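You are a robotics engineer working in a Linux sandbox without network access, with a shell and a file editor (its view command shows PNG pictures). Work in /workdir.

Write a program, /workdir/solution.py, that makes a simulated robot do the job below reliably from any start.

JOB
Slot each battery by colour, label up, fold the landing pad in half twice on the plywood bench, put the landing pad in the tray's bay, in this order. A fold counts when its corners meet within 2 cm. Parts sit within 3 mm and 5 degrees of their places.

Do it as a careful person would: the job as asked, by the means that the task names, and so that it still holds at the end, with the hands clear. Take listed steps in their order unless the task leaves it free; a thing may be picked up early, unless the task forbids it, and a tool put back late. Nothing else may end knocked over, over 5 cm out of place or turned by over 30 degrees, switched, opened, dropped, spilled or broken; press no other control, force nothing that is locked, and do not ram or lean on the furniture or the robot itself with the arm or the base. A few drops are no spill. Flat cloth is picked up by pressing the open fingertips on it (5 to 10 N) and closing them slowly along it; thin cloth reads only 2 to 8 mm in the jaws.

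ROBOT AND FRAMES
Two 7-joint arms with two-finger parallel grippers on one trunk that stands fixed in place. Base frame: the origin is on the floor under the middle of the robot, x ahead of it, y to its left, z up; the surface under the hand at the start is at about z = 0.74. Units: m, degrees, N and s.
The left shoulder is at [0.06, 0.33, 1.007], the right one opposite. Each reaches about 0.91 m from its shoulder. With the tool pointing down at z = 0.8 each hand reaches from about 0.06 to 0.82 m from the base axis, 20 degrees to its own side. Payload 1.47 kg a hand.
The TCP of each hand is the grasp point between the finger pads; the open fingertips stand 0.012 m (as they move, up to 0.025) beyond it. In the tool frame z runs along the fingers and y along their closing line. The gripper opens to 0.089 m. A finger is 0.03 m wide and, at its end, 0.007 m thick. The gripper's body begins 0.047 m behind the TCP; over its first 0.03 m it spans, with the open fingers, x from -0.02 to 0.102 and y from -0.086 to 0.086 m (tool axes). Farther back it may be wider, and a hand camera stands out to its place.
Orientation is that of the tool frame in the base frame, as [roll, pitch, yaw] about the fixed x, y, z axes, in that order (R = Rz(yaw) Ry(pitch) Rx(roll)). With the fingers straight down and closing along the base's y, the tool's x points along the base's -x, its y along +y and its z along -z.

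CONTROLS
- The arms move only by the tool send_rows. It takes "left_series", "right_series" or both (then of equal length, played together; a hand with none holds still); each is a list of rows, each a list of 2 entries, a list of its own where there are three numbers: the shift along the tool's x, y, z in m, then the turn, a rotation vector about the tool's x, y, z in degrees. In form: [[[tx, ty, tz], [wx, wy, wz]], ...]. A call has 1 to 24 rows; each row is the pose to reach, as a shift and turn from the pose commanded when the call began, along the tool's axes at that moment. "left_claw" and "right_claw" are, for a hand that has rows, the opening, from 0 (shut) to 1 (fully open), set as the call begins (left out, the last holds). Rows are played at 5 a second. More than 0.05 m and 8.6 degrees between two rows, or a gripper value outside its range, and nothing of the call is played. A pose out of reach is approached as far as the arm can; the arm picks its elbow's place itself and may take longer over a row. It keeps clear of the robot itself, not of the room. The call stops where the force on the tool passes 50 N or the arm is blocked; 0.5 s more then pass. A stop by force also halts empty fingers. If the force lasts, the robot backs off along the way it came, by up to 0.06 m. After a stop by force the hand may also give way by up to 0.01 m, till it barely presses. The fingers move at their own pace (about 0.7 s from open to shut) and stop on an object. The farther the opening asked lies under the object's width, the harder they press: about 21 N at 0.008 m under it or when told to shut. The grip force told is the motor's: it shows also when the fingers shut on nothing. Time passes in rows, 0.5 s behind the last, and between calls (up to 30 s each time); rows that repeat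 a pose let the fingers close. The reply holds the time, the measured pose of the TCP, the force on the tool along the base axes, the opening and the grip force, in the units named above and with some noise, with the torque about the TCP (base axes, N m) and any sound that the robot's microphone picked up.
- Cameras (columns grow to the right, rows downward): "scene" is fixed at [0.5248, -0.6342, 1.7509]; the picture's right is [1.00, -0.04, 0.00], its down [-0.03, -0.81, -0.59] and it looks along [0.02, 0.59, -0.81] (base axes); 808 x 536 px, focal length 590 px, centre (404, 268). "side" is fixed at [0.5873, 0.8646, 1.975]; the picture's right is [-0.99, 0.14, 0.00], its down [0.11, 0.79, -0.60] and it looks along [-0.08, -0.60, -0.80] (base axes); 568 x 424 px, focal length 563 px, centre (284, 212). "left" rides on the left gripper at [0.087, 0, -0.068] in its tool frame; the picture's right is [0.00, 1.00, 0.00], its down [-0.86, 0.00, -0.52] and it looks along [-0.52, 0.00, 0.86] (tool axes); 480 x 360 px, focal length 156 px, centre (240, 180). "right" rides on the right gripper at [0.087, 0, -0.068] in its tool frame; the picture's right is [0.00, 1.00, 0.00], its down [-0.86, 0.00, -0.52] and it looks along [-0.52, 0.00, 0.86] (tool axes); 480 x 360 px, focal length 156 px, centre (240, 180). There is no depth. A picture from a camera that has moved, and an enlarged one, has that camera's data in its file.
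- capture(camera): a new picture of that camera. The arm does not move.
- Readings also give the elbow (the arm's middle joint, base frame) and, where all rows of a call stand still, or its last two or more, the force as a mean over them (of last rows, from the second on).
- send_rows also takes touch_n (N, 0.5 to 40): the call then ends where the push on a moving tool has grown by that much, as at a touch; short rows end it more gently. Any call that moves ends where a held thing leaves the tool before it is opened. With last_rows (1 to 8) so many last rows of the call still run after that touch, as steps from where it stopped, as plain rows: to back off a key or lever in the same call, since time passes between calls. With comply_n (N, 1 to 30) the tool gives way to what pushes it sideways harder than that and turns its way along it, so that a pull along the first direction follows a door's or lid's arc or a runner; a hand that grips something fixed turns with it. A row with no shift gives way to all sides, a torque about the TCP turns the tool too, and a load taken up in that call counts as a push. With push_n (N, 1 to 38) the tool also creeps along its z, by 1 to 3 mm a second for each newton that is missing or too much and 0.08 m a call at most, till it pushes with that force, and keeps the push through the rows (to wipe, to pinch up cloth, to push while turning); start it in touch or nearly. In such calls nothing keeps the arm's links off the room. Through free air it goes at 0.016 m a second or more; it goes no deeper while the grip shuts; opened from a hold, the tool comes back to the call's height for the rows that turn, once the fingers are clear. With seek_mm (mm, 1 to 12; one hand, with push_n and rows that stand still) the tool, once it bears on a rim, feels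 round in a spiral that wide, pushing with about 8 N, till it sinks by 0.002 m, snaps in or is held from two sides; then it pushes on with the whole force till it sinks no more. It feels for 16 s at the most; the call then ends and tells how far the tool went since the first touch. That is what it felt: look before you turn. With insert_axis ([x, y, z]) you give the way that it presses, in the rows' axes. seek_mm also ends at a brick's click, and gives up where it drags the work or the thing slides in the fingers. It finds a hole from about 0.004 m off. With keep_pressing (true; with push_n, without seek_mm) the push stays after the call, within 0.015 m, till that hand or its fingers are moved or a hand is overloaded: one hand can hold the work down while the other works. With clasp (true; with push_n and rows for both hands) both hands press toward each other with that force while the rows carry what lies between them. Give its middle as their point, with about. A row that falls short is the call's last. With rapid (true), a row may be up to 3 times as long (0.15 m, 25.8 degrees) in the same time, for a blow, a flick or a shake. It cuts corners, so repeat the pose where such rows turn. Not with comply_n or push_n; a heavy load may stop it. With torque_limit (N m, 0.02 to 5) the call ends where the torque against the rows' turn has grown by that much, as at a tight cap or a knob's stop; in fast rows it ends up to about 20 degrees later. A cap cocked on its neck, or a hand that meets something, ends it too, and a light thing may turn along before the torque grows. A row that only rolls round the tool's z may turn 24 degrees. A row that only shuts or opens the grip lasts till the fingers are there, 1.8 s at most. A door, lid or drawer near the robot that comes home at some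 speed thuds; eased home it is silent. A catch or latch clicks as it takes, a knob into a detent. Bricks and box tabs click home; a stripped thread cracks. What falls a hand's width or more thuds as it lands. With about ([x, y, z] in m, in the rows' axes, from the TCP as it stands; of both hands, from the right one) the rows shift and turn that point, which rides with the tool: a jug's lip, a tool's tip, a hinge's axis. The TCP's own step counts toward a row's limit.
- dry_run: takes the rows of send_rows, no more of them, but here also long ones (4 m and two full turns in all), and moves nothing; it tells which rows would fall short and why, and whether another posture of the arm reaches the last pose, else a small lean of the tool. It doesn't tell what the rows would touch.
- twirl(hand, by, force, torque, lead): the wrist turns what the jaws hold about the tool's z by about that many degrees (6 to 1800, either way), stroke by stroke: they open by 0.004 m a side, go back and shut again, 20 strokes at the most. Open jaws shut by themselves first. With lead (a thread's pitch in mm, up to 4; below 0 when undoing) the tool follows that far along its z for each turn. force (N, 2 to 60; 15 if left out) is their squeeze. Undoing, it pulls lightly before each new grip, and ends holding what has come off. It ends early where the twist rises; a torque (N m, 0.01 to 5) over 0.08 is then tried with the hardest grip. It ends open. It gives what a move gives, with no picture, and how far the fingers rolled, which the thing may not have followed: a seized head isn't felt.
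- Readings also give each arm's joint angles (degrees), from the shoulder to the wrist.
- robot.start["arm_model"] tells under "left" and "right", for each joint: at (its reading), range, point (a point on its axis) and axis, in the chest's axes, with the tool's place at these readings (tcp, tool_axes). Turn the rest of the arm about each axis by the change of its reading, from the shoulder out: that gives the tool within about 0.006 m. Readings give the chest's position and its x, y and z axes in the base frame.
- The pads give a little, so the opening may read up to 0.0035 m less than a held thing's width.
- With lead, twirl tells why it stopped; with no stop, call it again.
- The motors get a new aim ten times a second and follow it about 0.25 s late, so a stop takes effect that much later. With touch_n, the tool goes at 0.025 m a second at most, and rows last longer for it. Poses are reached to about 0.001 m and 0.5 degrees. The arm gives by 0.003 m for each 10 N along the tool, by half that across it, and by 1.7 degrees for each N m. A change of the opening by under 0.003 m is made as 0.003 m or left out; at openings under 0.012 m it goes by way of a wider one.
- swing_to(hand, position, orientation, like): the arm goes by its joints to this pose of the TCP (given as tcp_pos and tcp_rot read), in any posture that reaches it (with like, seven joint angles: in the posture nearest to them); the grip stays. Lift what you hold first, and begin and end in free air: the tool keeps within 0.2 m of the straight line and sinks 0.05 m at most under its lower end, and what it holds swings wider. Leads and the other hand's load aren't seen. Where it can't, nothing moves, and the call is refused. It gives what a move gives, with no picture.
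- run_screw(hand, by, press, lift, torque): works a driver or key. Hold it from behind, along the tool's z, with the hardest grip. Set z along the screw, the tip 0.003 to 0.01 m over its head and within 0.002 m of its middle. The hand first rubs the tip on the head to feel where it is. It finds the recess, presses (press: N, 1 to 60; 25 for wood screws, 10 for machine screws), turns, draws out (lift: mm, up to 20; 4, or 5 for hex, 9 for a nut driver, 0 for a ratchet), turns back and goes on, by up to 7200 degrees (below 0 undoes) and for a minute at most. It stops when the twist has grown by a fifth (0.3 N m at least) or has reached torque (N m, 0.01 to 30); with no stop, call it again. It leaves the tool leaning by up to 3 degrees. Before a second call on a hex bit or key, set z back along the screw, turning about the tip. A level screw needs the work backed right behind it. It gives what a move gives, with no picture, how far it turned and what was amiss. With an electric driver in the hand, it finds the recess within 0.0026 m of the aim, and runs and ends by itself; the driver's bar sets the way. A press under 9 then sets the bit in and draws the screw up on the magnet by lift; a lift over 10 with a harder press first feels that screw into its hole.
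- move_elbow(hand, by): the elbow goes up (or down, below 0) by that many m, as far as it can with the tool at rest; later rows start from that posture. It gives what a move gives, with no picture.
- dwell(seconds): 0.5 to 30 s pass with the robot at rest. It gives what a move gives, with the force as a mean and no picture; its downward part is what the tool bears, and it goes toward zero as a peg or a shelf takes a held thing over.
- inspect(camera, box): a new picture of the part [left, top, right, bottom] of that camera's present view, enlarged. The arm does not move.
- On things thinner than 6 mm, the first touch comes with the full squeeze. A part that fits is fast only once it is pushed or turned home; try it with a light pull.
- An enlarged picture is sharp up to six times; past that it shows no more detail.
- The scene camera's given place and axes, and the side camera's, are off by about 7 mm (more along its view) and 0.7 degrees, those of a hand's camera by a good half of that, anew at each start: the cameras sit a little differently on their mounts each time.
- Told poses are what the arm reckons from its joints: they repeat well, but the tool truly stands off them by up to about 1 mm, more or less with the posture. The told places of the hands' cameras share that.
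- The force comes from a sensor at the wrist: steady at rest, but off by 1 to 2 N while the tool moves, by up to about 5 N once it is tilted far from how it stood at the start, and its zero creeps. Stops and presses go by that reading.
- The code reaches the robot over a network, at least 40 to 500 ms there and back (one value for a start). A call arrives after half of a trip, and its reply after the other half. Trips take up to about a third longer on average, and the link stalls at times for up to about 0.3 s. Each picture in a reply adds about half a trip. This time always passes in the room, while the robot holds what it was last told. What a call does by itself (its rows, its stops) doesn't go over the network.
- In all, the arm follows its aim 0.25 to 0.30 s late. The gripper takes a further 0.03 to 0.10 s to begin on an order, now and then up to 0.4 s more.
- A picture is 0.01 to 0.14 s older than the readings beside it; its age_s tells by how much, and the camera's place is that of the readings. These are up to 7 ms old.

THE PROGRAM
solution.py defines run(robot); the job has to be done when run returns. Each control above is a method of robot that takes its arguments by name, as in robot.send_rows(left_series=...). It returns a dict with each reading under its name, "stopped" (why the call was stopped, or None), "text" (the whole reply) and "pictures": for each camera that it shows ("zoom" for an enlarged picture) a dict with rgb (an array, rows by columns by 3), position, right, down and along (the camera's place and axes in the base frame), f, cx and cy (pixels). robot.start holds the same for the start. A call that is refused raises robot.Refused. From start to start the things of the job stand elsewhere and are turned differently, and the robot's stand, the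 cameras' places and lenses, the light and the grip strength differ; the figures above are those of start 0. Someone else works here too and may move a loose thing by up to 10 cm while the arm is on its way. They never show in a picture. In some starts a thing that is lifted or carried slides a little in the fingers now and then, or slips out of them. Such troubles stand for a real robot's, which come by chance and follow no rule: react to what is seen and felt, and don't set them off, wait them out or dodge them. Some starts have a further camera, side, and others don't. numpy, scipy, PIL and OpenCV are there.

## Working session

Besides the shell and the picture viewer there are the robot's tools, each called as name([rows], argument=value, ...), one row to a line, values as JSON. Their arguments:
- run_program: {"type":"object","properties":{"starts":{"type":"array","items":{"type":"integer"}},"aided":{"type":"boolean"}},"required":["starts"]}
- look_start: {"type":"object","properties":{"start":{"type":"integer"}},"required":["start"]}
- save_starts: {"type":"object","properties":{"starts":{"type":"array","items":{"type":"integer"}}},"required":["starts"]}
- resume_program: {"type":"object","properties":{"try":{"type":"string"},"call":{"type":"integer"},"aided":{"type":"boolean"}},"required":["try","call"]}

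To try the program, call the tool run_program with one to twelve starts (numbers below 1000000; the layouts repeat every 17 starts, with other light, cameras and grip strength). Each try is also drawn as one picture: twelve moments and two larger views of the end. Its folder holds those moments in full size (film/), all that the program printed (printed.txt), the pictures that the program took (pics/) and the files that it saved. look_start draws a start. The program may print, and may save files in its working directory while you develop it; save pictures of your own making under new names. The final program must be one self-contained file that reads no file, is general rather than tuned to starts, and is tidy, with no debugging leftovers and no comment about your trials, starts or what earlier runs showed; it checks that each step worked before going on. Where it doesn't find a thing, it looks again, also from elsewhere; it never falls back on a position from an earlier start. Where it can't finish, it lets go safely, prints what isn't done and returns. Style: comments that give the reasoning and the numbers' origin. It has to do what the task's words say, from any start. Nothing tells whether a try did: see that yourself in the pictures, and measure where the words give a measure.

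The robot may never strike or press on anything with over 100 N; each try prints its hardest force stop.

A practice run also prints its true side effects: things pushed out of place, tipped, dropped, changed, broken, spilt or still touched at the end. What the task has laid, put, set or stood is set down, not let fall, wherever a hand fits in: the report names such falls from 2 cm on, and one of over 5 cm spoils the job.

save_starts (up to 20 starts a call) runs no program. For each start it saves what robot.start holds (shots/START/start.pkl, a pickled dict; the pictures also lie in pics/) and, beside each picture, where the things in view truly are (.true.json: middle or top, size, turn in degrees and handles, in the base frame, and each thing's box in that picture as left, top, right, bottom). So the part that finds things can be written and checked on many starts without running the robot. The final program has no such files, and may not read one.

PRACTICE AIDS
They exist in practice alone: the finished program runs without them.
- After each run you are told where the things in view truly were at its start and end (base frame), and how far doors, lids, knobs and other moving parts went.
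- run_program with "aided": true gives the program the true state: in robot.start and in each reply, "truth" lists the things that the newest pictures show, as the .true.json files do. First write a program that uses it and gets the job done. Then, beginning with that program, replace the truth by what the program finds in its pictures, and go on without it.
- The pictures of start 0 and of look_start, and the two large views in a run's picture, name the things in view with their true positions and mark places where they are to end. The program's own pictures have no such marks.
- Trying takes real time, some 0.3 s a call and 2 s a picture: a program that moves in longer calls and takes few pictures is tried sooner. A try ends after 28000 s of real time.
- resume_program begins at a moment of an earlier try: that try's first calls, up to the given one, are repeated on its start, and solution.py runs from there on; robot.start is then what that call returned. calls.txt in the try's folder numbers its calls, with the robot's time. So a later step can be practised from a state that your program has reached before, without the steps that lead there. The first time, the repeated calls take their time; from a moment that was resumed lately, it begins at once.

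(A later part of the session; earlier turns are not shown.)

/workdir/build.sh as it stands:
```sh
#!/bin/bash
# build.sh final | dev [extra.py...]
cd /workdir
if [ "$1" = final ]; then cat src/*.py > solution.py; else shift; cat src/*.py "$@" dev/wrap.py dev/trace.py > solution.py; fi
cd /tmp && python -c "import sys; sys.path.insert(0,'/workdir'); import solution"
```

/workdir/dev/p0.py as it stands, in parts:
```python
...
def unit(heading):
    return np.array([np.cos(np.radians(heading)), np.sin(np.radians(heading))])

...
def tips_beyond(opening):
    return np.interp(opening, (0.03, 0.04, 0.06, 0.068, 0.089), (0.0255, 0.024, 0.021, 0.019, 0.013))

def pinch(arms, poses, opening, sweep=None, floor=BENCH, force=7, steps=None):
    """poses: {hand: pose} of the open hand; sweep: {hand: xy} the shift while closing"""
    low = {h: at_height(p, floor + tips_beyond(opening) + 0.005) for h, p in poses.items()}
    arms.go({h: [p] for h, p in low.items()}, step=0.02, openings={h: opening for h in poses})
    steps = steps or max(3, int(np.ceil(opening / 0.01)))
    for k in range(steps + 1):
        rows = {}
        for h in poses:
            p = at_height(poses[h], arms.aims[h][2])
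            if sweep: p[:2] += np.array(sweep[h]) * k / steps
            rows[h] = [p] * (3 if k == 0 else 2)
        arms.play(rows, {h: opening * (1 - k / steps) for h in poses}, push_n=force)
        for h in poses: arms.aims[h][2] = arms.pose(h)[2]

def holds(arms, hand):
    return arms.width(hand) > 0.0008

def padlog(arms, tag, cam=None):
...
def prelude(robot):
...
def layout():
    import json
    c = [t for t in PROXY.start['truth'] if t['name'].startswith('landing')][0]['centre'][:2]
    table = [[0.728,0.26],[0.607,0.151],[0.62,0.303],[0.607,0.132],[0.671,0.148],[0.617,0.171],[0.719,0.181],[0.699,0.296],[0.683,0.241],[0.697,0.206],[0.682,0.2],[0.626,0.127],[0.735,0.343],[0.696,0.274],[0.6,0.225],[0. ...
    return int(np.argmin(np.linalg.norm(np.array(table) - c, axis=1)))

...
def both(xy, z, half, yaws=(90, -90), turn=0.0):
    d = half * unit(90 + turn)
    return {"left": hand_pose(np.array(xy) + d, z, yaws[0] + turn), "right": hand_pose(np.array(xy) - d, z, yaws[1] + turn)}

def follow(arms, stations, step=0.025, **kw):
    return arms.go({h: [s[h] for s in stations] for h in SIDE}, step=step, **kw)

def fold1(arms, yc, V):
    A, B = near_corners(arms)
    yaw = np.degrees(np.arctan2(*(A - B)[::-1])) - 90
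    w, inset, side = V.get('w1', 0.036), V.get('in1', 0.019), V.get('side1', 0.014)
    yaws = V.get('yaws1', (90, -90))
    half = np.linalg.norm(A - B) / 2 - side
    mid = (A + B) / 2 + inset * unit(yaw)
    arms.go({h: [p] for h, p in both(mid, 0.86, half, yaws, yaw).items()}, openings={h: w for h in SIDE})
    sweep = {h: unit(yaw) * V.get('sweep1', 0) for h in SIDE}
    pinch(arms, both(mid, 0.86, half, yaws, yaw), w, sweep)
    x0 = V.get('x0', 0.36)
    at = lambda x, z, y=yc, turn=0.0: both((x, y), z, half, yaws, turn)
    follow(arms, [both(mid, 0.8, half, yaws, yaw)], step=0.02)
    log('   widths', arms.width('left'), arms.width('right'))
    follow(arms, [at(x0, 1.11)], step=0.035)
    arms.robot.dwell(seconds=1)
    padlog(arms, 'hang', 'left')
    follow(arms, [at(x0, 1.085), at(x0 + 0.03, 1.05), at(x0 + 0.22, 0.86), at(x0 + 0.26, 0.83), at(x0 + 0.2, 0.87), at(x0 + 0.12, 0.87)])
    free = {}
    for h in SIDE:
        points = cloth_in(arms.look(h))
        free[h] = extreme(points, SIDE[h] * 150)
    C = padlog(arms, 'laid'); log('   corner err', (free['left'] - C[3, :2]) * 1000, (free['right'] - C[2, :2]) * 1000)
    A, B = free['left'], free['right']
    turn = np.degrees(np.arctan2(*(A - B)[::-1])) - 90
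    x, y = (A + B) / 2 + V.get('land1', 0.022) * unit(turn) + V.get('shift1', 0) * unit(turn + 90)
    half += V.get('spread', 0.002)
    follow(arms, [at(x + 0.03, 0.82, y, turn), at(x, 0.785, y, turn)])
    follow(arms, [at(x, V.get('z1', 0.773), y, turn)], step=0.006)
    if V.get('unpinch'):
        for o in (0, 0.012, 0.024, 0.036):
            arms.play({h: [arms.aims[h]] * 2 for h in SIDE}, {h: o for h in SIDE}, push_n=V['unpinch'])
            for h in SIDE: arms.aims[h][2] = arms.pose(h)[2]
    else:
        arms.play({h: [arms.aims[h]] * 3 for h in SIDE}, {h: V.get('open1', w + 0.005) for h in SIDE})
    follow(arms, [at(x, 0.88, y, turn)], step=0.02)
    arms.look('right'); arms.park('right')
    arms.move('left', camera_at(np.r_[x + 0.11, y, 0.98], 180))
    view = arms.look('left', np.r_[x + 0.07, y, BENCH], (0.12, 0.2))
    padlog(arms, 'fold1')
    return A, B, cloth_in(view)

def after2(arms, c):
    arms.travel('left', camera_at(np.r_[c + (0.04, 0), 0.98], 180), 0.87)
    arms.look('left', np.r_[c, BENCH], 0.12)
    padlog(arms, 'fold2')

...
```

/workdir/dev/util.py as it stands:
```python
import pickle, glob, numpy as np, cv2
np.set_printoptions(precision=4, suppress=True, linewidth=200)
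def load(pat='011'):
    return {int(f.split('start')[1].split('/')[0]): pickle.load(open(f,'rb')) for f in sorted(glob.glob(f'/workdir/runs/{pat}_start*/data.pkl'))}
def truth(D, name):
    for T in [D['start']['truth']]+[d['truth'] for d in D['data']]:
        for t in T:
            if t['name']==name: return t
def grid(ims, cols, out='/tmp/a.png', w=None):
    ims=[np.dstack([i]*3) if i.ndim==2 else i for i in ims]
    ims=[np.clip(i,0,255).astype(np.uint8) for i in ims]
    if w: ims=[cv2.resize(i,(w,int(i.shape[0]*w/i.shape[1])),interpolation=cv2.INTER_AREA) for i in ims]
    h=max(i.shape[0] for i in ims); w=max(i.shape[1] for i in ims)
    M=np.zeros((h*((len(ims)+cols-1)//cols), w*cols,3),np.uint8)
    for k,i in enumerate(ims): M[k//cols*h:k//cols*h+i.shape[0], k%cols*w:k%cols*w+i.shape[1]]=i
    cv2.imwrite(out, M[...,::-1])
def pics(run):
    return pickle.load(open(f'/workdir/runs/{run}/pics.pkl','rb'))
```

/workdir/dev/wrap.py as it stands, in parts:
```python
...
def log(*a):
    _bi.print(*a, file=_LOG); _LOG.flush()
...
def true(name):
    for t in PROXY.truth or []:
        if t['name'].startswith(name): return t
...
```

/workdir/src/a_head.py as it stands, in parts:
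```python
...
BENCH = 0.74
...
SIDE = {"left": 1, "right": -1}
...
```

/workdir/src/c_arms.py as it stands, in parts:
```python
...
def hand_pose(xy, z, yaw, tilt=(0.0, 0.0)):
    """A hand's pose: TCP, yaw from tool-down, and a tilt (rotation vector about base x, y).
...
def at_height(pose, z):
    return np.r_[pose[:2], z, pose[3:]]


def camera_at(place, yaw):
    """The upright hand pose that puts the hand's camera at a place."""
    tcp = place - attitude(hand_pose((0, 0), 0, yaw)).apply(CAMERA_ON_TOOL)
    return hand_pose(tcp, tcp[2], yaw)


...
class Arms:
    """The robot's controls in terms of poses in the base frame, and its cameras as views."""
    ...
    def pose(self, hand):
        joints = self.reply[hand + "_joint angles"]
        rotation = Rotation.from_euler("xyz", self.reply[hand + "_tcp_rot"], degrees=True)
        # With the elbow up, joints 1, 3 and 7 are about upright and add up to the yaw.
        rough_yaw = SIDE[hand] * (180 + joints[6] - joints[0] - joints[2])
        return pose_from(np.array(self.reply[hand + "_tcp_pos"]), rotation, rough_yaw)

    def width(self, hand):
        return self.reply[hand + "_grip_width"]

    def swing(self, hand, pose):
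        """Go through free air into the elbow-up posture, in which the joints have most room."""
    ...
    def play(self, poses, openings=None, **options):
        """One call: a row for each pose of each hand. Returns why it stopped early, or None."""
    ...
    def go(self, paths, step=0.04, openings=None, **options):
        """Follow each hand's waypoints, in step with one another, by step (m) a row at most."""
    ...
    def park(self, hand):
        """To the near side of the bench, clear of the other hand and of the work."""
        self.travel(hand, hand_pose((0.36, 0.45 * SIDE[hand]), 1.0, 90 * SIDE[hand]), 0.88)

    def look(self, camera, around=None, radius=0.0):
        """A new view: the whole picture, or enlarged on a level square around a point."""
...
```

View /tmp/a.png

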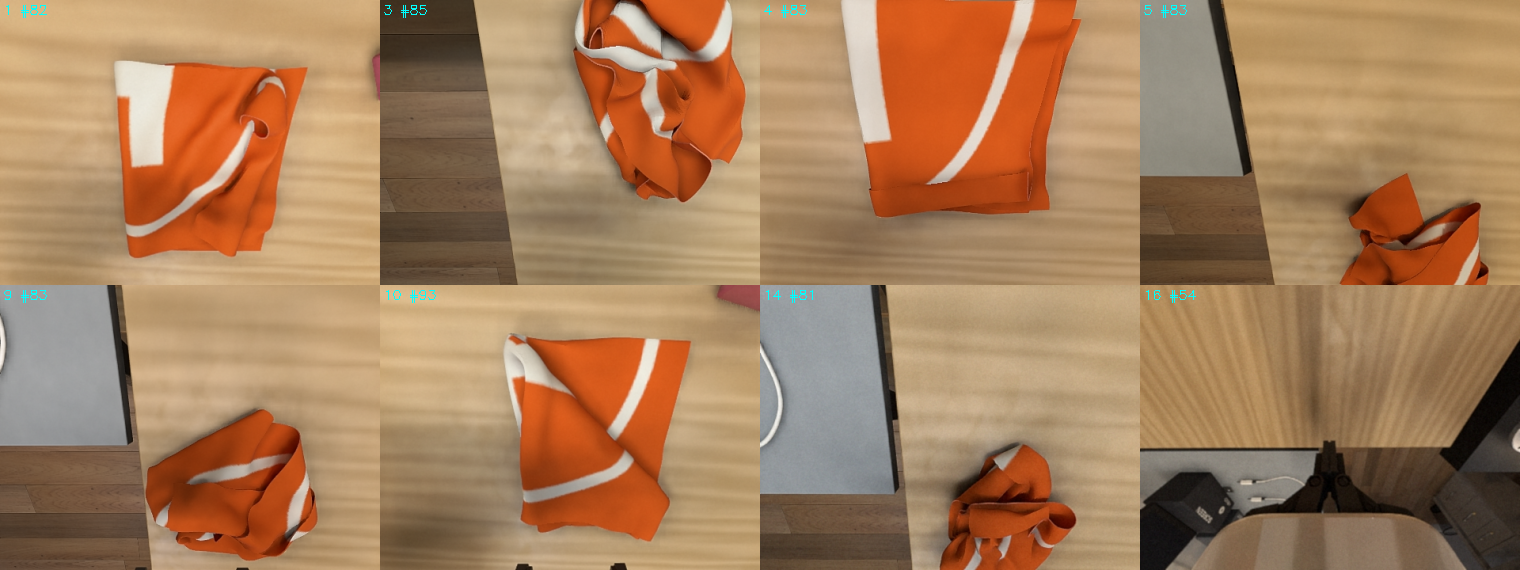

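```bash
cd /workdir && for s in 5 9 14 16; do echo == $s; grep -E 'pinch<fold1|^#4[89] ' runs/016_start$s/log.txt | sed -E "s/\[(pinch|follow)[^]]*\]//; s/'(left|right)_claw': //g; s/, /,/g; s/\[-?1(7|8)[0-9.]+,[^]]*\]//g" | cut -c1-260; done; echo; grep -E 'pinch<fold1|^#4[23] ' runs/015_start14/log.txt | sed -E "s/\[(pinch|follow)[^]]*\]//; s/'(left|right)_claw': //g; s/, /,/g; s/\[-?1(7|8)[0-9.]+,[^]]*\]//g" | cut -c1-260
```

```text
== 5
#42 59.5   {0.4,0.4} l: [0.4727,0.3164,0.7699]  F[0.1,-0.5,0.2] w0.0356/0.0 r: [0.4816,0.0197,0.7698]  F[0.0,0.4,0.3] w0.036/0.0  
#43 60.8   {'push_n': 7,0.4,0.4} l: [0.4736,0.3164,0.7656]  F[-1.6,-1.0,8.1] w0.036/1.5 r: [0.4827,0.0199,0.7655]  F[-0.9,-1.1,8.3] w0.0364/0.7  
#44 62.0   {'push_n': 7,0.3,0.3} l: [0.4743,0.3168,0.7665]  F[0.0,-0.3,7.5] w0.0265/1.2 r: [0.4826,0.0205,0.7665]  F[0.1,1.1,6.4] w0.0267/1.1  
#45 63.0   {'push_n': 7,0.2,0.2} l: [0.4743,0.3169,0.7666]  F[0.3,-0.3,7.3] w0.0168/0.7 r: [0.4829,0.0204,0.7666]  F[0.1,0.1,7.4] w0.0172/1.1  
#46 64.1   {'push_n': 7,0.1,0.1} l: [0.4733,0.3163,0.7665]  F[-0.4,-0.7,5.9] w0.0076/1.0 r: [0.4836,0.02,0.7663]  F[0.6,-0.1,7.2] w0.0069/1.4  
#47 65.1   {'push_n': 7,0.0,0.0} l: [0.4732,0.3161,0.7662]  F[0.3,-0.5,6.6] w0.002/18.0 r: [0.4827,0.0196,0.7657]  F[0.5,-0.3,6.2] w0.0/11.3  
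#48 66.3   {} l: [0.4713,0.3163,0.7959]  F[0.1,-0.3,0.0] w0.002/17.4 r: [0.4811,0.0183,0.7968]  F[0.5,-0.2,0.6] w0.0/12.1  
#49 68.9   {} l: [0.3595,0.3343,1.1069]  F[0.0,-0.4,-0.4] w0.002/17.7 r: [0.3593,0.036,1.106]  F[0.5,0.0,0.2] w0.0/11.7  
== 9
#42 65.7   {0.4,0.4} l: [0.5959,0.3851,0.7698]  F[0.4,0.0,0.7] w0.0364/0.0 r: [0.5268,0.0956,0.7707]  F[0.2,0.0,0.6] w0.0356/0.1  
#43 67.0   {'push_n': 7,0.4,0.4} l: [0.5969,0.3857,0.7657]  F[-0.7,0.6,6.3] w0.0364/0.5 r: [0.5273,0.0951,0.7626]  F[-0.3,-0.5,3.1] w0.036/0.0  
#44 68.0   {'push_n': 7,0.3,0.3} l: [0.5979,0.3853,0.7665]  F[1.1,-0.3,7.8] w0.0267/0.7 r: [0.5272,0.0956,0.7631]  F[-1.1,-1.0,7.2] w0.0265/1.9  
#45 69.1   {'push_n': 7,0.2,0.2} l: [0.5978,0.3856,0.7666]  F[0.7,-0.1,7.1] w0.0172/1.0 r: [0.5274,0.0954,0.7634]  F[-0.3,0.4,6.2] w0.0144/0.0  
#46 70.2   {'push_n': 7,0.1,0.1} l: [0.5969,0.3853,0.7662]  F[0.5,0.5,6.5] w0.0076/2.4 r: [0.5275,0.0951,0.7633]  F[0.4,-0.1,6.5] w0.008/2.9  
#47 71.3   {'push_n': 7,0.0,0.0} l: [0.5968,0.3853,0.7662]  F[1.1,0.3,5.8] w0.0076/2.3 r: [0.5277,0.0953,0.7632]  F[0.4,-0.6,7.3] w0.008/3.0  
#48 72.3   {} l: [0.5941,0.3849,0.7947]  F[0.3,0.5,0.0] w0.002/17.3 r: [0.5252,0.0934,0.794]  F[0.3,0.2,0.1] w0.0/8.1 STOP row 2 (right hand): the held thing left the tool; the commanded  
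#49 76.1   {} l: [0.3605,0.3379,1.1097]  F[-0.2,0.2,0.0] w0.002/17.3 r: [0.3596,0.0394,1.1099]  F[0.0,-0.4,0.0] w0.0/7.8  
== 14
#42 66.8   {0.4,0.4} l: [0.4862,0.3979,0.7688]  F[0.1,0.0,-0.1] w0.0357/0.2 r: [0.4387,0.1022,0.769]  F[0.4,-0.1,-0.1] w0.0357/0.2  
#43 68.2   {'push_n': 7,0.4,0.4} l: [0.4868,0.3965,0.7652]  F[-1.7,-0.6,9.7] w0.0359/1.3 r: [0.4389,0.1031,0.7657]  F[-0.5,-1.2,7.2] w0.0359/0.6  
#44 69.5   {'push_n': 7,0.3,0.3} l: [0.4873,0.397,0.7662]  F[-0.5,-0.4,7.3] w0.0265/0.5 r: [0.4389,0.104,0.7663]  F[0.1,-0.2,6.5] w0.0265/1.2  
#45 71.2   {'push_n': 7,0.2,0.2} l: [0.4874,0.3973,0.7663]  F[0.2,-0.3,7.1] w0.0168/0.6 r: [0.4384,0.1045,0.7664]  F[-0.6,0.4,6.8] w0.0168/1.3  
#46 72.5   {'push_n': 7,0.1,0.1} l: [0.4877,0.3972,0.7661]  F[-1.2,-0.6,9.2] w0.008/1.1 r: [0.44,0.103,0.7661]  F[0.9,-0.1,7.7] w0.0084/1.5  
#47 74.2   {'push_n': 7,0.0,0.0} l: [0.4875,0.3972,0.766]  F[0.3,1.0,6.9] w0.0021/28.2 r: [0.4388,0.1026,0.7654]  F[0.6,0.0,6.6] w0.0/3.7  
#48 75.3   {} l: [0.4849,0.3965,0.7967]  F[0.1,-0.2,0.3] w0.0021/27.9 r: [0.4373,0.1006,0.7948]  F[-0.2,-0.2,0.1] w0.0/4.2  
#49 78.0   {} l: [0.3594,0.362,1.1067]  F[0.1,-0.3,-0.8] w0.0021/27.5 r: [0.3598,0.0631,1.1053]  F[0.1,0.1,-0.4] w0.0/4.2  
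== 16
#42 80.0   {0.4,0.4} l: [0.4555,0.3167,0.7695]  F[0.0,0.1,0.4] w0.0357/0.1 r: [0.468,0.0189,0.7697]  F[0.4,0.2,0.2] w0.0357/0.0  
#43 81.6   {'push_n': 7,0.4,0.4} l: [0.4564,0.3165,0.7653]  F[-2.0,0.4,8.5] w0.036/0.9 r: [0.4689,0.0202,0.7655]  F[-0.8,-0.9,7.2] w0.036/1.2  
#44 83.1   {'push_n': 7,0.3,0.3} l: [0.4572,0.3159,0.7661]  F[-0.7,0.1,7.0] w0.0269/1.4 r: [0.47,0.0203,0.766]  F[0.5,0.3,7.1] w0.0265/1.4  
#45 84.5   {'push_n': 7,0.2,0.2} l: [0.4577,0.3164,0.7663]  F[0.0,0.1,7.7] w0.0167/1.2 r: [0.4689,0.02,0.7665]  F[0.9,1.0,5.9] w0.0167/0.6  
#46 85.8   {'push_n': 7,0.1,0.1} l: [0.4568,0.3158,0.7662]  F[-1.0,-0.9,7.8] w0.0075/4.3 r: [0.4688,0.0204,0.7664]  F[0.8,1.1,5.6] w0.0088/2.4  
#47 92.0   {'push_n': 7,0.0,0.0} l: [0.4567,0.3159,0.7662]  F[-0.2,-1.0,7.3] w0.0075/4.9 r: [0.4685,0.0201,0.766]  F[-0.2,0.9,6.6] w0.0017/12.1  
#48 93.5   {} l: [0.4546,0.3167,0.796]  F[0.1,0.1,0.0] w0.0/15.5 r: [0.4676,0.0178,0.7952]  F[0.3,0.2,0.0] w0.0017/11.7 STOP row 2 (left hand): the held thing left the tool; the commanded p 
#49 96.5   {} l: [0.3594,0.2984,1.1101]  F[-0.1,-0.2,0.6] w0.0/14.9 r: [0.3599,0.0001,1.1106]  F[0.1,0.0,0.0] w0.0017/11.5  

#37 60.6   {0.3,0.3} l: [0.4866,0.3925,0.7703]  F[0.1,0.5,0.2] w0.0269/0.0 r: [0.4381,0.1062,0.7707]  F[0.1,0.2,-0.1] w0.0269/0.1  
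#38 62.0   {'push_n': 7,0.3,0.3} l: [0.4872,0.3925,0.7662]  F[-2.1,-0.5,8.6] w0.0269/0.1 r: [0.4389,0.107,0.7661]  F[-1.5,-1.3,7.5] w0.0269/0.1  
#39 63.3   {'push_n': 7,0.2,0.2} l: [0.4879,0.3926,0.7665]  F[-0.9,0.7,6.4] w0.0172/0.9 r: [0.4387,0.1077,0.7665]  F[-0.6,-0.6,7.4] w0.0176/1.9  
#40 65.0   {'push_n': 7,0.1,0.1} l: [0.4879,0.3923,0.7662]  F[0.0,0.6,7.1] w0.0071/0.9 r: [0.4383,0.1079,0.7662]  F[-0.6,0.0,6.6] w0.008/1.4  
#41 66.2   {'push_n': 7,0.0,0.0} l: [0.4873,0.3924,0.7657]  F[-0.5,-0.6,7.6] w0.0017/20.9 r: [0.4389,0.1069,0.7657]  F[0.0,-0.4,6.4] w0.0/6.3  
#42 67.5   {} l: [0.485,0.3924,0.7965]  F[-0.3,0.1,0.1] w0.0017/20.7 r: [0.438,0.1049,0.7955]  F[-0.2,0.0,0.0] w0.0/6.1  
#43 70.4   {} l: [0.3598,0.347,1.1072]  F[-0.1,0.1,-0.1] w0.0017/20.7 r: [0.3597,0.0567,1.1066]  F[-0.3,0.0,0.0] w0.0/6.2  
```

```bash
cd /workdir && python - <<'E'
s=open('dev/p0.py').read()
a=s.index('def pinch'); b=s.index('def holds')
s=s[:a]+'''def pinch(arms, poses, opening, sweep=None, floor=BENCH, force=7, step=0.012):
    """poses: {hand: pose} of the open hand; sweep: {hand: xy} the shift while closing"""
    low = {h: at_height(p, floor + tips_beyond(opening) + 0.005) for h, p in poses.items()}
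    arms.go({h: [p] for h, p in low.items()}, step=0.02, openings={h: opening for h in poses})
    ops = list(np.linspace(opening, 0.014, 1 + int(np.ceil((opening - 0.014) / step - 1e-6)))) + [0]
    for k, o in enumerate(ops):
        rows = {}
        for h in poses:
            p = at_height(poses[h], arms.aims[h][2])
            if sweep: p[:2] += np.array(sweep[h]) * (1 - o / opening)
            rows[h] = [p] * (3 if k == 0 or o == 0 else 1)
        arms.play(rows, {h: o for h in poses}, push_n=force)
        for h in poses: arms.aims[h][2] = arms.pose(h)[2]

'''+s[b:]
open('dev/p0.py','w').write(s)
E
cat > dev/x3.py <<'E'
# pinch lab
PV = {
 'sym50': dict(w=0.05, x=0.033, y=0.014),
 'sym36': dict(w=0.036, x=0.026, y=0.014),
 'sym65': dict(w=0.065, x=0.040, y=0.014),
 'diag': dict(w=0.067, x=0.011, y=0.011, yaw=45),
 'sweep50': dict(w=0.05, x=0.021, y=0.014, sweep=0.025),
 'along50': dict(w=0.05, x=0.014, y=0.033, yaw=90),
 'out50': dict(w=0.05, x=0.018, y=0.014),
}
def DEV(robot):
    arms = Arms(robot)
    arms.swing("left", hand_pose((0.45, 0.3), 0.95, 90)); arms.swing("right", hand_pose((0.42, -0.1), 0.95, -90))
    names = list(PV); k0 = [1,2,4,5,7,8,10,14,16].index(layout())
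    for name in (names * 3)[k0:k0 + 5]:
        V = PV[name]
        C = padlog(arms, 'before2', 'left'); A, B = C[0, :2], C[1, :2]
        yaw = np.degrees(np.arctan2(*(A - B)[::-1])) - 90
        half = np.linalg.norm(A - B) / 2 - V['y']; mid = (A + B) / 2 + V['x'] * unit(yaw)
        yaws = (90 + V.get('yaw', 0), -90 - V.get('yaw', 0)); w = V['w']
        at = lambda dx, z, h=half: both(mid + dx * unit(yaw), z, h, yaws, yaw)
        follow(arms, [at(0, 0.80)], step=0.04, openings={h: w for h in SIDE})
        sw = V.get('sweep', 0)
        pinch(arms, at(0, 0.8), w, {h: unit(yaw) * sw for h in SIDE})
        w0 = [arms.width(h) for h in SIDE]
        follow(arms, [at(sw - 0.01, 0.80), at(sw - 0.005, 0.85)], step=0.02)
        w1 = [arms.width(h) for h in SIDE]
        C1 = padlog(arms, 'before2', 'left')
        held = [((C1[i] - arms.pose(h)[:3]) * 1000).round().astype(int).tolist() for i, h in enumerate(SIDE)]
        follow(arms, [at(-0.005 - w / 3, 0.79, half + 0.002), at(-0.005 - w / 3, 0.772, half + 0.002)], step=0.02)
        arms.play({h: [arms.aims[h]] * 2 for h in SIDE}, {h: min(w, 0.05) for h in SIDE})
        follow(arms, [at(-0.005 - w / 3, 0.82)], step=0.03)
        C2 = padlog(arms, 'before2', 'left')
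        rel = [[round(1000 * (C2[i, :2] - arms.pose(h)[:2]) @ unit(yaw + a)) for a in (0, 90)] + [round(1000 * (C2[i, 2] - 0.741))] for i, h in enumerate(SIDE)]
        log('%%', name, w0, w1, 'held', held, 'landed', rel, 'top', true('landing')['top_z'])
E
./build.sh dev dev/p0.py dev/x3.py
```

```text
(no output)
```

run_program(starts=[1,2,4,5,7,8,14], aided=true)

```text
start 1: the program ran to its end; ended at 103 s after 75 calls; force stops 0; side effects: none; picture: runs/017_start1/film.png
truly, at the start (base frame, m): green flight pack middle [0.621, -0.187, 0.756], turned -103.0 degrees; pink flight pack middle [0.532, -0.118, 0.756], turned -58.0 degrees; white flight pack middle [0.527, -0.215, 0.756], turned -88.0 degrees; blue flight pack middle [0.633, -0.063, 0.756], turned -109.0 degrees; landing pad middle [0.607, 0.151, 0.741], its own corners [[0.469, 0.334, 0.741], [0.428, 0.01, 0.741], [0.757, -0.026, 0.741], [0.668, 0.167, 0.741]], 88% lying open; plywood bench top [0.625, -0.325, 0.74], turned -90.0 degrees; tray's bay top [0.714, -0.45, 0.744], turned -90.0 degrees; grey field tray middle [0.67, -0.45, 0.758], turned -90.0 degrees
truly, at the end (base frame, m): green flight pack middle [0.621, -0.187, 0.756], turned -103.0 degrees; pink flight pack middle [0.532, -0.118, 0.756], turned -58.0 degrees; white flight pack middle [0.527, -0.215, 0.756], turned -88.0 degrees; blue flight pack middle [0.633, -0.063, 0.756], turned -109.0 degrees; landing pad middle [0.427, 0.174, 0.743], its own corners [[0.437, 0.343, 0.741], [0.356, 0.022, 0.741], [0.554, -0.007, 0.741], [0.471, 0.189, 0.741]], 66% lying open; plywood bench top [0.625, -0.325, 0.74], turned -90.0 degrees; tray's bay top [0.714, -0.45, 0.744], turned -90.0 degrees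; white lead middle [0.6, 0.535, 0.742]; white plug middle [0.698, 0.495, 0.746], turned -90.0 degrees; white plug middle [0.698, 0.575, 0.746], turned -90.0 degrees

start 2: the program ran to its end; ended at 94 s after 75 calls; force stops 0; side effects: landing pad is still touched; picture: runs/017_start2/film.png
truly, at the start (base frame, m): green flight pack middle [0.625, -0.108, 0.756], turned -74.0 degrees; pink flight pack middle [0.543, 0.014, 0.756], turned -91.0 degrees; white flight pack middle [0.549, -0.097, 0.756], turned -73.0 degrees; blue flight pack middle [0.615, 0.042, 0.756], turned -106.0 degrees; landing pad middle [0.62, 0.303, 0.741], its own corners [[0.458, 0.467, 0.741], [0.461, 0.14, 0.741], [0.791, 0.148, 0.741], [0.677, 0.327, 0.741]], 88% lying open; plywood bench top [0.625, -0.225, 0.74], turned -90.0 degrees; tray's bay top [0.714, -0.35, 0.744], turned -90.0 degrees; grey field tray middle [0.67, -0.35, 0.758], turned -90.0 degrees
truly, at the end (base frame, m): green flight pack middle [0.625, -0.108, 0.756], turned -74.0 degrees; pink flight pack middle [0.543, 0.014, 0.756], turned -91.0 degrees; white flight pack middle [0.549, -0.097, 0.756], turned -73.0 degrees; blue flight pack middle [0.615, 0.042, 0.756], turned -106.0 degrees; landing pad middle [0.413, 0.302, 0.753], its own corners [[0.378, 0.467, 0.741], [0.339, 0.145, 0.749], [0.562, 0.146, 0.741], [0.442, 0.339, 0.745]], 66% lying open; plywood bench top [0.625, -0.225, 0.74], turned -90.0 degrees; tray's bay top [0.714, -0.35, 0.744], turned -90.0 degrees; white lead middle [0.6, 0.635, 0.742]; white plug middle [0.698, 0.595, 0.746], turned -90.0 degrees; white plug middle [0.698, 0.675, 0.746], turned -90.0 degrees; yellow lead middle [0.6, 0.78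, 0.742]; yellow plug middle [0.698, 0.74, 0.746], turned -90.0 degrees

start 4: the program ran to its end; ended at 114 s after 76 calls; force stops 0; side effects: none; picture: runs/017_start4/film.png
truly, at the start (base frame, m): green flight pack middle [0.646, -0.225, 0.756], turned -112.0 degrees; pink flight pack middle [0.568, -0.121, 0.756], turned -112.0 degrees; white flight pack middle [0.572, -0.218, 0.756], turned -120.0 degrees; blue flight pack middle [0.651, -0.054, 0.756], turned -75.0 degrees; landing pad middle [0.671, 0.148, 0.741], its own corners [[0.517, 0.318, 0.741], [0.507, -0.009, 0.741], [0.837, -0.014, 0.741], [0.73, 0.169, 0.741]], 88% lying open; plywood bench top [0.625, -0.325, 0.74], turned -90.0 degrees; tray's bay top [0.714, -0.45, 0.744], turned -90.0 degrees; grey field tray middle [0.67, -0.45, 0.758], turned -90.0 degrees
truly, at the end (base frame, m): green flight pack middle [0.646, -0.225, 0.756], turned -112.0 degrees; pink flight pack middle [0.568, -0.121, 0.756], turned -112.0 degrees; white flight pack middle [0.572, -0.218, 0.756], turned -120.0 degrees; blue flight pack middle [0.651, -0.054, 0.756], turned -75.0 degrees; landing pad middle [0.472, 0.15, 0.744], its own corners [[0.436, 0.307, 0.741], [0.388, -0.003, 0.74], [0.641, 0.01, 0.741], [0.511, 0.179, 0.741]], 68% lying open; plywood bench top [0.625, -0.325, 0.74], turned -90.0 degrees; tray's bay top [0.714, -0.45, 0.744], turned -90.0 degrees; white lead middle [0.6, 0.535, 0.742]; white plug middle [0.698, 0.495, 0.746], turned -90.0 degrees; white plug middle [0.698, 0.575, 0.746], turned -90.0 degrees; yellow lead middle [0.6, 0.68, 0.742]; yellow plug middle [0.698, 0.64, 0.746], turned -90.0 degrees

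start 5: the program ran to its end; ended at 92 s after 74 calls; force stops 0; side effects: none; picture: runs/017_start5/film.png
truly, at the start (base frame, m): green flight pack middle [0.632, -0.166, 0.756], turned -82.0 degrees; pink flight pack middle [0.542, -0.04, 0.756], turned -106.0 degrees; white flight pack middle [0.557, -0.144, 0.756], turned -87.0 degrees; blue flight pack middle [0.64, -0.029, 0.756], turned -72.0 degrees; landing pad middle [0.617, 0.171, 0.741], its own corners [[0.452, 0.332, 0.741], [0.462, 0.005, 0.741], [0.792, 0.02, 0.741], [0.674, 0.196, 0.741]], 89% lying open; plywood bench top [0.625, -0.275, 0.74], turned -90.0 degrees; tray's bay top [0.714, -0.4, 0.744], turned -90.0 degrees; grey field tray middle [0.67, -0.4, 0.758], turned -90.0 degrees
truly, at the end (base frame, m): green flight pack middle [0.632, -0.166, 0.756], turned -82.0 degrees; pink flight pack middle [0.542, -0.04, 0.756], turned -106.0 degrees; white flight pack middle [0.557, -0.144, 0.756], turned -87.0 degrees; blue flight pack middle [0.64, -0.029, 0.756], turned -72.0 degrees; landing pad middle [0.425, 0.17, 0.742], its own corners [[0.328, 0.347, 0.756], [0.314, 0.028, 0.745], [0.583, 0.007, 0.741], [0.475, 0.19, 0.741]], 71% lying open; plywood bench top [0.625, -0.275, 0.74], turned -90.0 degrees; tray's bay top [0.714, -0.4, 0.744], turned -90.0 degrees; white lead middle [0.6, 0.585, 0.742]; white plug middle [0.698, 0.545, 0.746], turned -90.0 degrees

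start 7: the program ran to its end; ended at 101 s after 71 calls; force stops 0; side effects: none; picture: runs/017_start7/film.png
truly, at the start (base frame, m): green flight pack middle [0.653, -0.112, 0.756], turned -77.0 degrees; pink flight pack middle [0.518, 0.018, 0.756], turned -97.0 degrees; white flight pack middle [0.562, -0.12, 0.756], turned -77.0 degrees; blue flight pack middle [0.631, 0.012, 0.756], turned -71.0 degrees; landing pad middle [0.699, 0.296, 0.741], its own corners [[0.526, 0.448, 0.741], [0.553, 0.122, 0.741], [0.881, 0.154, 0.741], [0.755, 0.324, 0.741]], 88% lying open; plywood bench top [0.625, -0.225, 0.74], turned -90.0 degrees; tray's bay top [0.714, -0.35, 0.744], turned -90.0 degrees; grey field tray middle [0.67, -0.35, 0.758], turned -90.0 degrees
truly, at the end (base frame, m): green flight pack middle [0.653, -0.112, 0.756], turned -77.0 degrees; pink flight pack middle [0.518, 0.018, 0.756], turned -97.0 degrees; white flight pack middle [0.562, -0.12, 0.756], turned -77.0 degrees; blue flight pack middle [0.631, 0.012, 0.756], turned -71.0 degrees; landing pad middle [0.528, 0.277, 0.742], its own corners [[0.368, 0.438, 0.741], [0.404, 0.113, 0.744], [0.709, 0.133, 0.741], [0.581, 0.304, 0.741]], 81% lying open; plywood bench top [0.625, -0.225, 0.74], turned -90.0 degrees; tray's bay top [0.714, -0.35, 0.744], turned -90.0 degrees; white lead middle [0.6, 0.635, 0.742]; white plug middle [0.698, 0.595, 0.746], turned -90.0 degrees; white plug middle [0.698, 0.675, 0.746], turned -90.0 degrees; yellow lead middle [0.6, 0.78, 0.742]; yellow plug middle [0.698, 0.74, 0.746], turned -90.0 degrees

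start 8: the program ran to its end; ended at 110 s after 73 calls; force stops 0; side effects: none; picture: runs/017_start8/film.png
truly, at the start (base frame, m): green flight pack middle [0.643, -0.079, 0.756], turned -81.0 degrees; pink flight pack middle [0.566, 0.032, 0.756], turned -83.0 degrees; white flight pack middle [0.57, -0.139, 0.756], turned -95.0 degrees; blue flight pack middle [0.637, 0.04, 0.756], turned -87.0 degrees; landing pad middle [0.683, 0.241, 0.741], its own corners [[0.545, 0.425, 0.741], [0.504, 0.101, 0.741], [0.832, 0.064, 0.741], [0.744, 0.257, 0.741]], 88% lying open; plywood bench top [0.625, -0.225, 0.74], turned -90.0 degrees; tray's bay top [0.714, -0.35, 0.744], turned -90.0 degrees; grey field tray middle [0.67, -0.35, 0.758], turned -90.0 degrees
truly, at the end (base frame, m): green flight pack middle [0.643, -0.079, 0.756], turned -81.0 degrees; pink flight pack middle [0.566, 0.032, 0.756], turned -83.0 degrees; white flight pack middle [0.57, -0.139, 0.756], turned -95.0 degrees; blue flight pack middle [0.637, 0.04, 0.756], turned -87.0 degrees; landing pad middle [0.46, 0.249, 0.744], its own corners [[0.449, 0.408, 0.741], [0.347, 0.15, 0.741], [0.59, 0.076, 0.741], [0.501, 0.267, 0.741]], 63% lying open; plywood bench top [0.625, -0.225, 0.74], turned -90.0 degrees; tray's bay top [0.714, -0.35, 0.744], turned -90.0 degrees; white lead middle [0.6, 0.635, 0.742]; white plug middle [0.698, 0.595, 0.746], turned -90.0 degrees; white plug middle [0.698, 0.675, 0.746], turned -90.0 degrees; yellow lead middle [0.6, 0.78, 0.742]; yellow plug middle [0.698, 0.74, 0.746], turned -90.0 degrees

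start 14: the program ran to its end; ended at 94 s after 75 calls; force stops 0; side effects: none; picture: runs/017_start14/film.png
truly, at the start (base frame, m): green flight pack middle [0.667, -0.139, 0.756], turned -65.0 degrees; pink flight pack middle [0.577, -0.002, 0.756], turned -84.0 degrees; white flight pack middle [0.567, -0.124, 0.756], turned -118.0 degrees; blue flight pack middle [0.652, -0.018, 0.756], turned -95.0 degrees; landing pad middle [0.6, 0.225, 0.741], its own corners [[0.468, 0.414, 0.741], [0.416, 0.091, 0.741], [0.743, 0.043, 0.741], [0.661, 0.239, 0.741]], 88% lying open; plywood bench top [0.625, -0.275, 0.74], turned -90.0 degrees; tray's bay top [0.714, -0.4, 0.744], turned -90.0 degrees; grey field tray middle [0.67, -0.4, 0.758], turned -90.0 degrees
truly, at the end (base frame, m): green flight pack middle [0.667, -0.139, 0.756], turned -65.0 degrees; pink flight pack middle [0.577, -0.002, 0.756], turned -84.0 degrees; white flight pack middle [0.567, -0.124, 0.756], turned -118.0 degrees; blue flight pack middle [0.652, -0.018, 0.756], turned -95.0 degrees; landing pad middle [0.484, 0.281, 0.749], its own corners [[0.557, 0.366, 0.741], [0.338, 0.13, 0.747], [0.632, 0.175, 0.741], [0.477, 0.347, 0.794]], 47% lying open; plywood bench top [0.625, -0.275, 0.74], turned -90.0 degrees; tray's bay top [0.714, -0.4, 0.744], turned -90.0 degrees; white lead middle [0.6, 0.585, 0.742]; white plug middle [0.698, 0.545, 0.746], turned -90.0 degrees; white plug middle [0.698, 0.625, 0.746], turned -90.0 degrees; yellow plug middle [0.698, 0.69, 0.746], turned -90.0 degrees; yellow lead middle [0.6, 0.73, 0.742]; yellow plug middle [0.698, 0.77, 0.746], turned -90.0 degrees
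```

```bash
cd /workdir; for d in runs/017_start*; do grep '%%' $d/log.txt | nl -w1 | sed "s/^/${d##*start} /"; done | sed 's/%%//; s/, /,/g' | sort -k3,3 -s
```

```text
2 5	 along50 [0.0088,0.0068] [0.0068,0.0017] held [[-24,27,-103],[-11,-24,-89]] landed [[-26,23,0],[-10,-38,8]] top 0.8
4 4	 along50 [0.0091,0.0024] [0.0091,0.0019] held [[-17,29,-75],[-39,-29,-63]] landed [[-28,32,4],[-52,-25,2]] top 0.801
5 3	 along50 [0.0056,0.0] [0.002,0.0] held [[-21,-1,-30],[-19,-8,-63]] landed [[-19,30,0],[-15,2,3]] top 0.759
7 2	 along50 [0.0024,0.0] [0.0024,0.0] held [[-24,6,-36],[-18,-16,-66]] landed [[-25,33,0],[-10,-13,0]] top 0.754
8 1	 along50 [0.0041,0.0009] [0.002,0.0003] held [[-31,20,-52],[-2,14,-66]] landed [[-26,19,0],[-23,-3,0]] top 0.757
1 4	 diag [0.004,0.0004] [0.0032,0.0004] held [[-8,12,-25],[7,6,-10]] landed [[4,25,0],[4,5,0]] top 0.761
14 4	 diag [0.0036,0.0088] [0.0027,0.0084] held [[28,0,-101],[-5,1,-12]] landed [[47,21,2],[3,-3,3]] top 0.777
2 3	 diag [0.002,0.0037] [0.002,0.002] held [[-13,24,-50],[-10,-7,-20]] landed [[-14,18,0],[-12,-17,0]] top 0.755
4 2	 diag [0.0019,0.0099] [0.0019,0.0099] held [[-6,4,-15],[-3,-9,-26]] landed [[-7,14,0],[1,-11,-1]] top 0.769
5 1	 diag [0.0024,0.002] [0.002,0.002] held [[-10,10,-12],[-5,-5,-23]] landed [[-13,16,10],[-18,2,0]] top 0.756
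4 5	 out50 [0.0088,0.0051] [0.0083,0.0029] held [[22,-3,-106],[-2,-16,-29]] landed [[13,14,0],[-19,-17,-1]] top 0.767
5 4	 out50 [0.0024,0.0024] [0.002,0.0024] held [[-2,12,-6],[2,-10,7]] landed [[-46,16,4],[-46,-30,0]] top 0.754
7 3	 out50 [0.0019,0.0019] [0.0019,0.0019] held [[-2,17,-12],[1,-14,-17]] landed [[-32,21,1],[-29,-24,0]] top 0.756
8 2	 out50 [0.0023,0.0084] [0.0023,0.0023] held [[2,13,-17],[-3,-5,-29]] landed [[-36,21,0],[-29,-15,0]] top 0.76
1 5	 sweep50 [0.0024,0.0024] [0.0024,0.0024] held [[5,12,-103],[2,-11,-75]] landed [[57,10,0],[24,-14,0]] top 0.766
14 5	 sweep50 [0.0036,0.0084] [0.0036,0.008] held [[5,9,-100],[-13,-9,-28]] landed [[19,16,0],[-4,-17,6]] top 0.794
2 4	 sweep50 [0.0024,0.0054] [0.0024,0.002] held [[9,14,-77],[-2,-7,-30]] landed [[31,14,0],[-2,-3,8]] top 0.772
4 3	 sweep50 [0.0024,0.0048] [0.0024,0.004] held [[4,8,-64],[1,-7,-25]] landed [[20,8,8],[-1,-3,0]] top 0.761
5 2	 sweep50 [0.0043,0.0028] [0.002,0.0028] held [[0,21,-14],[1,-16,-23]] landed [[-33,20,0],[-23,-16,1]] top 0.763
7 1	 sweep50 [0.0043,0.0019] [0.0019,0.0019] held [[0,9,-14],[-1,-9,-36]] landed [[-26,18,1],[-31,-13,0]] top 0.754
1 2	 sym36 [0.0076,0.002] [0.002,0.002] held [[-21,19,-38],[-8,-12,-38]] landed [[-36,15,0],[-34,-14,0]] top 0.762
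14 2	 sym36 [0.0021,0.0027] [0.0021,0.0023] held [[15,9,-70],[-11,1,-46]] landed [[22,9,0],[-36,-13,0]] top 0.766
2 1	 sym36 [0.002,0.0024] [0.002,0.0024] held [[-7,14,-36],[-6,-13,-38]] landed [[-44,11,0],[-40,-21,0]] top 0.755
7 5	 sym36 [0.0024,0.0027] [0.0024,0.0024] held [[-24,10,-39],[-10,-21,-34]] landed [[-41,8,0],[-40,-28,3]] top 0.757
8 4	 sym36 [0.0029,0.0035] [0.0029,0.0035] held [[0,8,-27],[-8,-7,-41]] landed [[-17,16,0],[-37,-7,0]] top 0.765
1 1	 sym50 [0.0024,0.0024] [0.002,0.0024] held [[-6,16,-50],[-8,-12,-38]] landed [[-50,14,0],[-41,-19,0]] top 0.753
14 1	 sym50 [0.0021,0.0036] [0.0021,0.0021] held [[-8,16,-50],[-12,-8,-48]] landed [[-18,15,0],[-38,-9,0]] top 0.763
5 5	 sym50 [0.0028,0.002] [0.0024,0.002] held [[-2,14,-35],[-3,-8,-43]] landed [[10,24,15],[-25,-10,4]] top 0.759
7 4	 sym50 [0.0081,0.0043] [0.0019,0.0019] held [[-22,11,-43],[-19,0,-50]] landed [[-38,13,1],[-47,-4,0]] top 0.76
8 3	 sym50 [0.0032,0.0029] [0.0032,0.0023] held [[-2,14,-38],[-15,-13,-44]] landed [[-51,0,0],[-49,-16,0]] top 0.767
1 3	 sym65 [0.0092,0.0032] [0.0092,0.0032] held [[-5,15,-37],[-11,-12,-37]] landed [[-20,10,0],[-42,-15,0]] top 0.764
14 3	 sym65 [0.0023,0.0032] [0.0023,0.0032] held [[1,-4,-99],[-10,-7,-36]] landed [[19,4,0],[-29,-8,0]] top 0.771
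2 2	 sym65 [0.0085,0.0027] [0.0085,0.0027] held [[-6,14,-37],[-5,-12,-39]] landed [[-18,13,0],[-54,-3,0]] top 0.758
4 1	 sym65 [0.0032,0.0029] [0.0024,0.0029] held [[-7,14,-37],[-5,-14,-39]] landed [[-60,4,0],[-28,-18,1]] top 0.763
8 5	 sym65 [0.002,0.0035] [0.002,0.0035] held [[-6,4,-103],[-9,-13,-35]] landed [[19,8,0],[-46,-13,0]] top 0.767
```

```bash
cd /workdir && grep -E '@@ (hang|laid)' runs/016_start{1,4,10}/log.txt | cut -c1-140; python - <<'E'
import sys; sys.path.insert(0,'dev')
from util import *
ims=[]
for r in ('016_start4','016_start10'):
    P=pics(r); ks=[k for k in sorted(P) if 'fold1' in P[k]['where'] and 'near_c' not in P[k]['where']]
    for k in [ks[0],ks[1],ks[2],ks[-1]]:
        im=cv2.resize(P[k]['pic']['rgb'],(380,285),interpolation=cv2.INTER_AREA); cv2.putText(im,f'{r} #{k}',(3,14),0,0.45,(0,255,255)); ims.append(im)
grid(ims,4)
E
```

```text
runs/016_start1/log.txt:@@ hang [[350, 314, 1071], [347, -4, 1073], [360, -29, 786], [370, 306, 782]] open 0.12 top 1.093 c [0.365, 0.141, 0
runs/016_start1/log.txt:@@ laid [[469, 314, 832], [467, -4, 833], [367, -29, 741], [367, 308, 741]] open 0.55 top 0.853 c [0.471, 0.14, 0.76
runs/016_start4/log.txt:@@ hang [[359, 324, 1080], [360, -2, 1082], [357, -10, 769], [379, 324, 770]] open 0.12 top 1.095 c [0.362, 0.159, 0
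runs/016_start4/log.txt:@@ laid [[479, 323, 840], [479, -2, 843], [360, -8, 741], [378, 322, 741]] open 0.56 top 0.855 c [0.455, 0.159, 0.76
runs/016_start10/log.txt:@@ hang [[359, 332, 1081], [351, 14, 1070], [351, -21, 785], [363, 315, 769]] open 0.11 top 1.092 c [0.357, 0.155, 
runs/016_start10/log.txt:@@ laid [[479, 332, 841], [473, 16, 830], [348, -20, 741], [338, 308, 741]] open 0.55 top 0.853 c [0.456, 0.155, 0.
```

View /tmp/a.png

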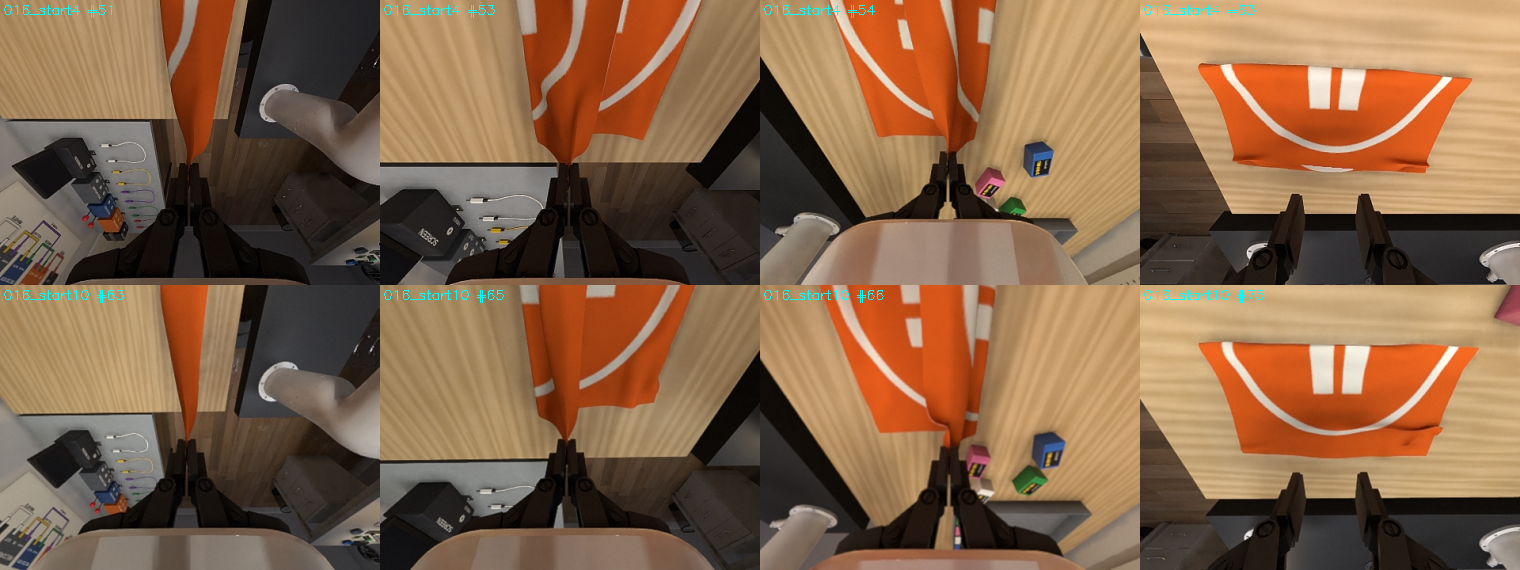

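```bash
cd /workdir && python - <<'E'
s=open('dev/p0.py').read()
s=s.replace("V.get('w1', 0.036), V.get('in1', 0.019), V.get('side1', 0.014)","V.get('w1', 0.05), V.get('in1', 0.018), V.get('side1', 0.014)")
s=s.replace("V.get('land1', 0.022)","V.get('land1', 0.03)")
s=s.replace("""    follow(arms, [at(x0, 1.11)], step=0.035)""","""    follow(arms, [at(0.31, 1.12)], step=0.035)""")
s=s.replace("[at(x0, 1.085), at(x0 + 0.03, 1.05), at(x0 + 0.22, 0.86), at(x0 + 0.26, 0.83), at(x0 + 0.2, 0.87), at(x0 + 0.12, 0.87)]","[at(0.32, 1.09), at(0.43, 1.035), at(0.62, 0.85), at(0.56, 0.875), at(0.51, 0.87)]")
s=s.replace("V.get('open1', w + 0.005)","V.get('open1', 0.035)")
s=s.replace("    arms.look('right'); arms.park('right')","    arms.look('right'); arms.park('right')")
s=s.replace("""    padlog(arms, 'hang', 'left')""","""    padlog(arms, 'hang', 'left'); assert holds(arms, 'left') and holds(arms, 'right')""")
s=s.replace("camera_at(np.r_[x + 0.11, y, 0.98], 180)","camera_at(np.r_[x + 0.09, y, 1.03], 180)")
s=s.replace("camera_at(np.r_[c + (0.04, 0), 0.98], 180)","camera_at(np.r_[c + (0.04, 0), 1.0], 180)")
open('dev/p0.py','w').write(s)
E
cat > dev/x2.py <<'E'
VARIANTS = {
 1: dict(z2=0.778, land2=0.05, iron=0.08),
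 4: dict(w2=0.05, z2=0.778, land2=0.04, iron=0.07, shift1=-0.004),
 5: dict(xm=0.06, w2=0.05, z2=0.778, land2=0.04, iron=0.07, w1=0.04, in1=0.015, land1=0.024),
 6: dict(z2=0.775, land2=0.05, iron=0.08, top2=0.85, sweep1=0.025, in1=0.02),
 9: dict(w2=0.04, z2=0.778, land2=0.032, iron=0.06, w1=0.04, in1=0.015, land1=0.024, spread=0.004),
 10: dict(z2=0.778, land2=0.05, iron=0.08, tilt2=-30, sweep1=0.025, in1=0.02),
 14: dict(w2=0.075, z2=0.778, land2=0.063, iron=0.1, shift1=-0.004),
 16: dict(z2=0.778, land2=0.04, iron=0.08, tilt2=40),
}
def DEV(robot):
    V = VARIANTS[layout()]; log(V)
    arms, tray, labels = prelude(robot)
    yc = max(0.1, max(l[1] for l in labels.values()) + 0.22)
    A, B, points = fold1(arms, yc, V)
    (fold2c if 'kind' in V else fold2)(arms, A, B, points, V)
E
./build.sh dev dev/p0.py dev/x2.py
```

```text
(no output)
```

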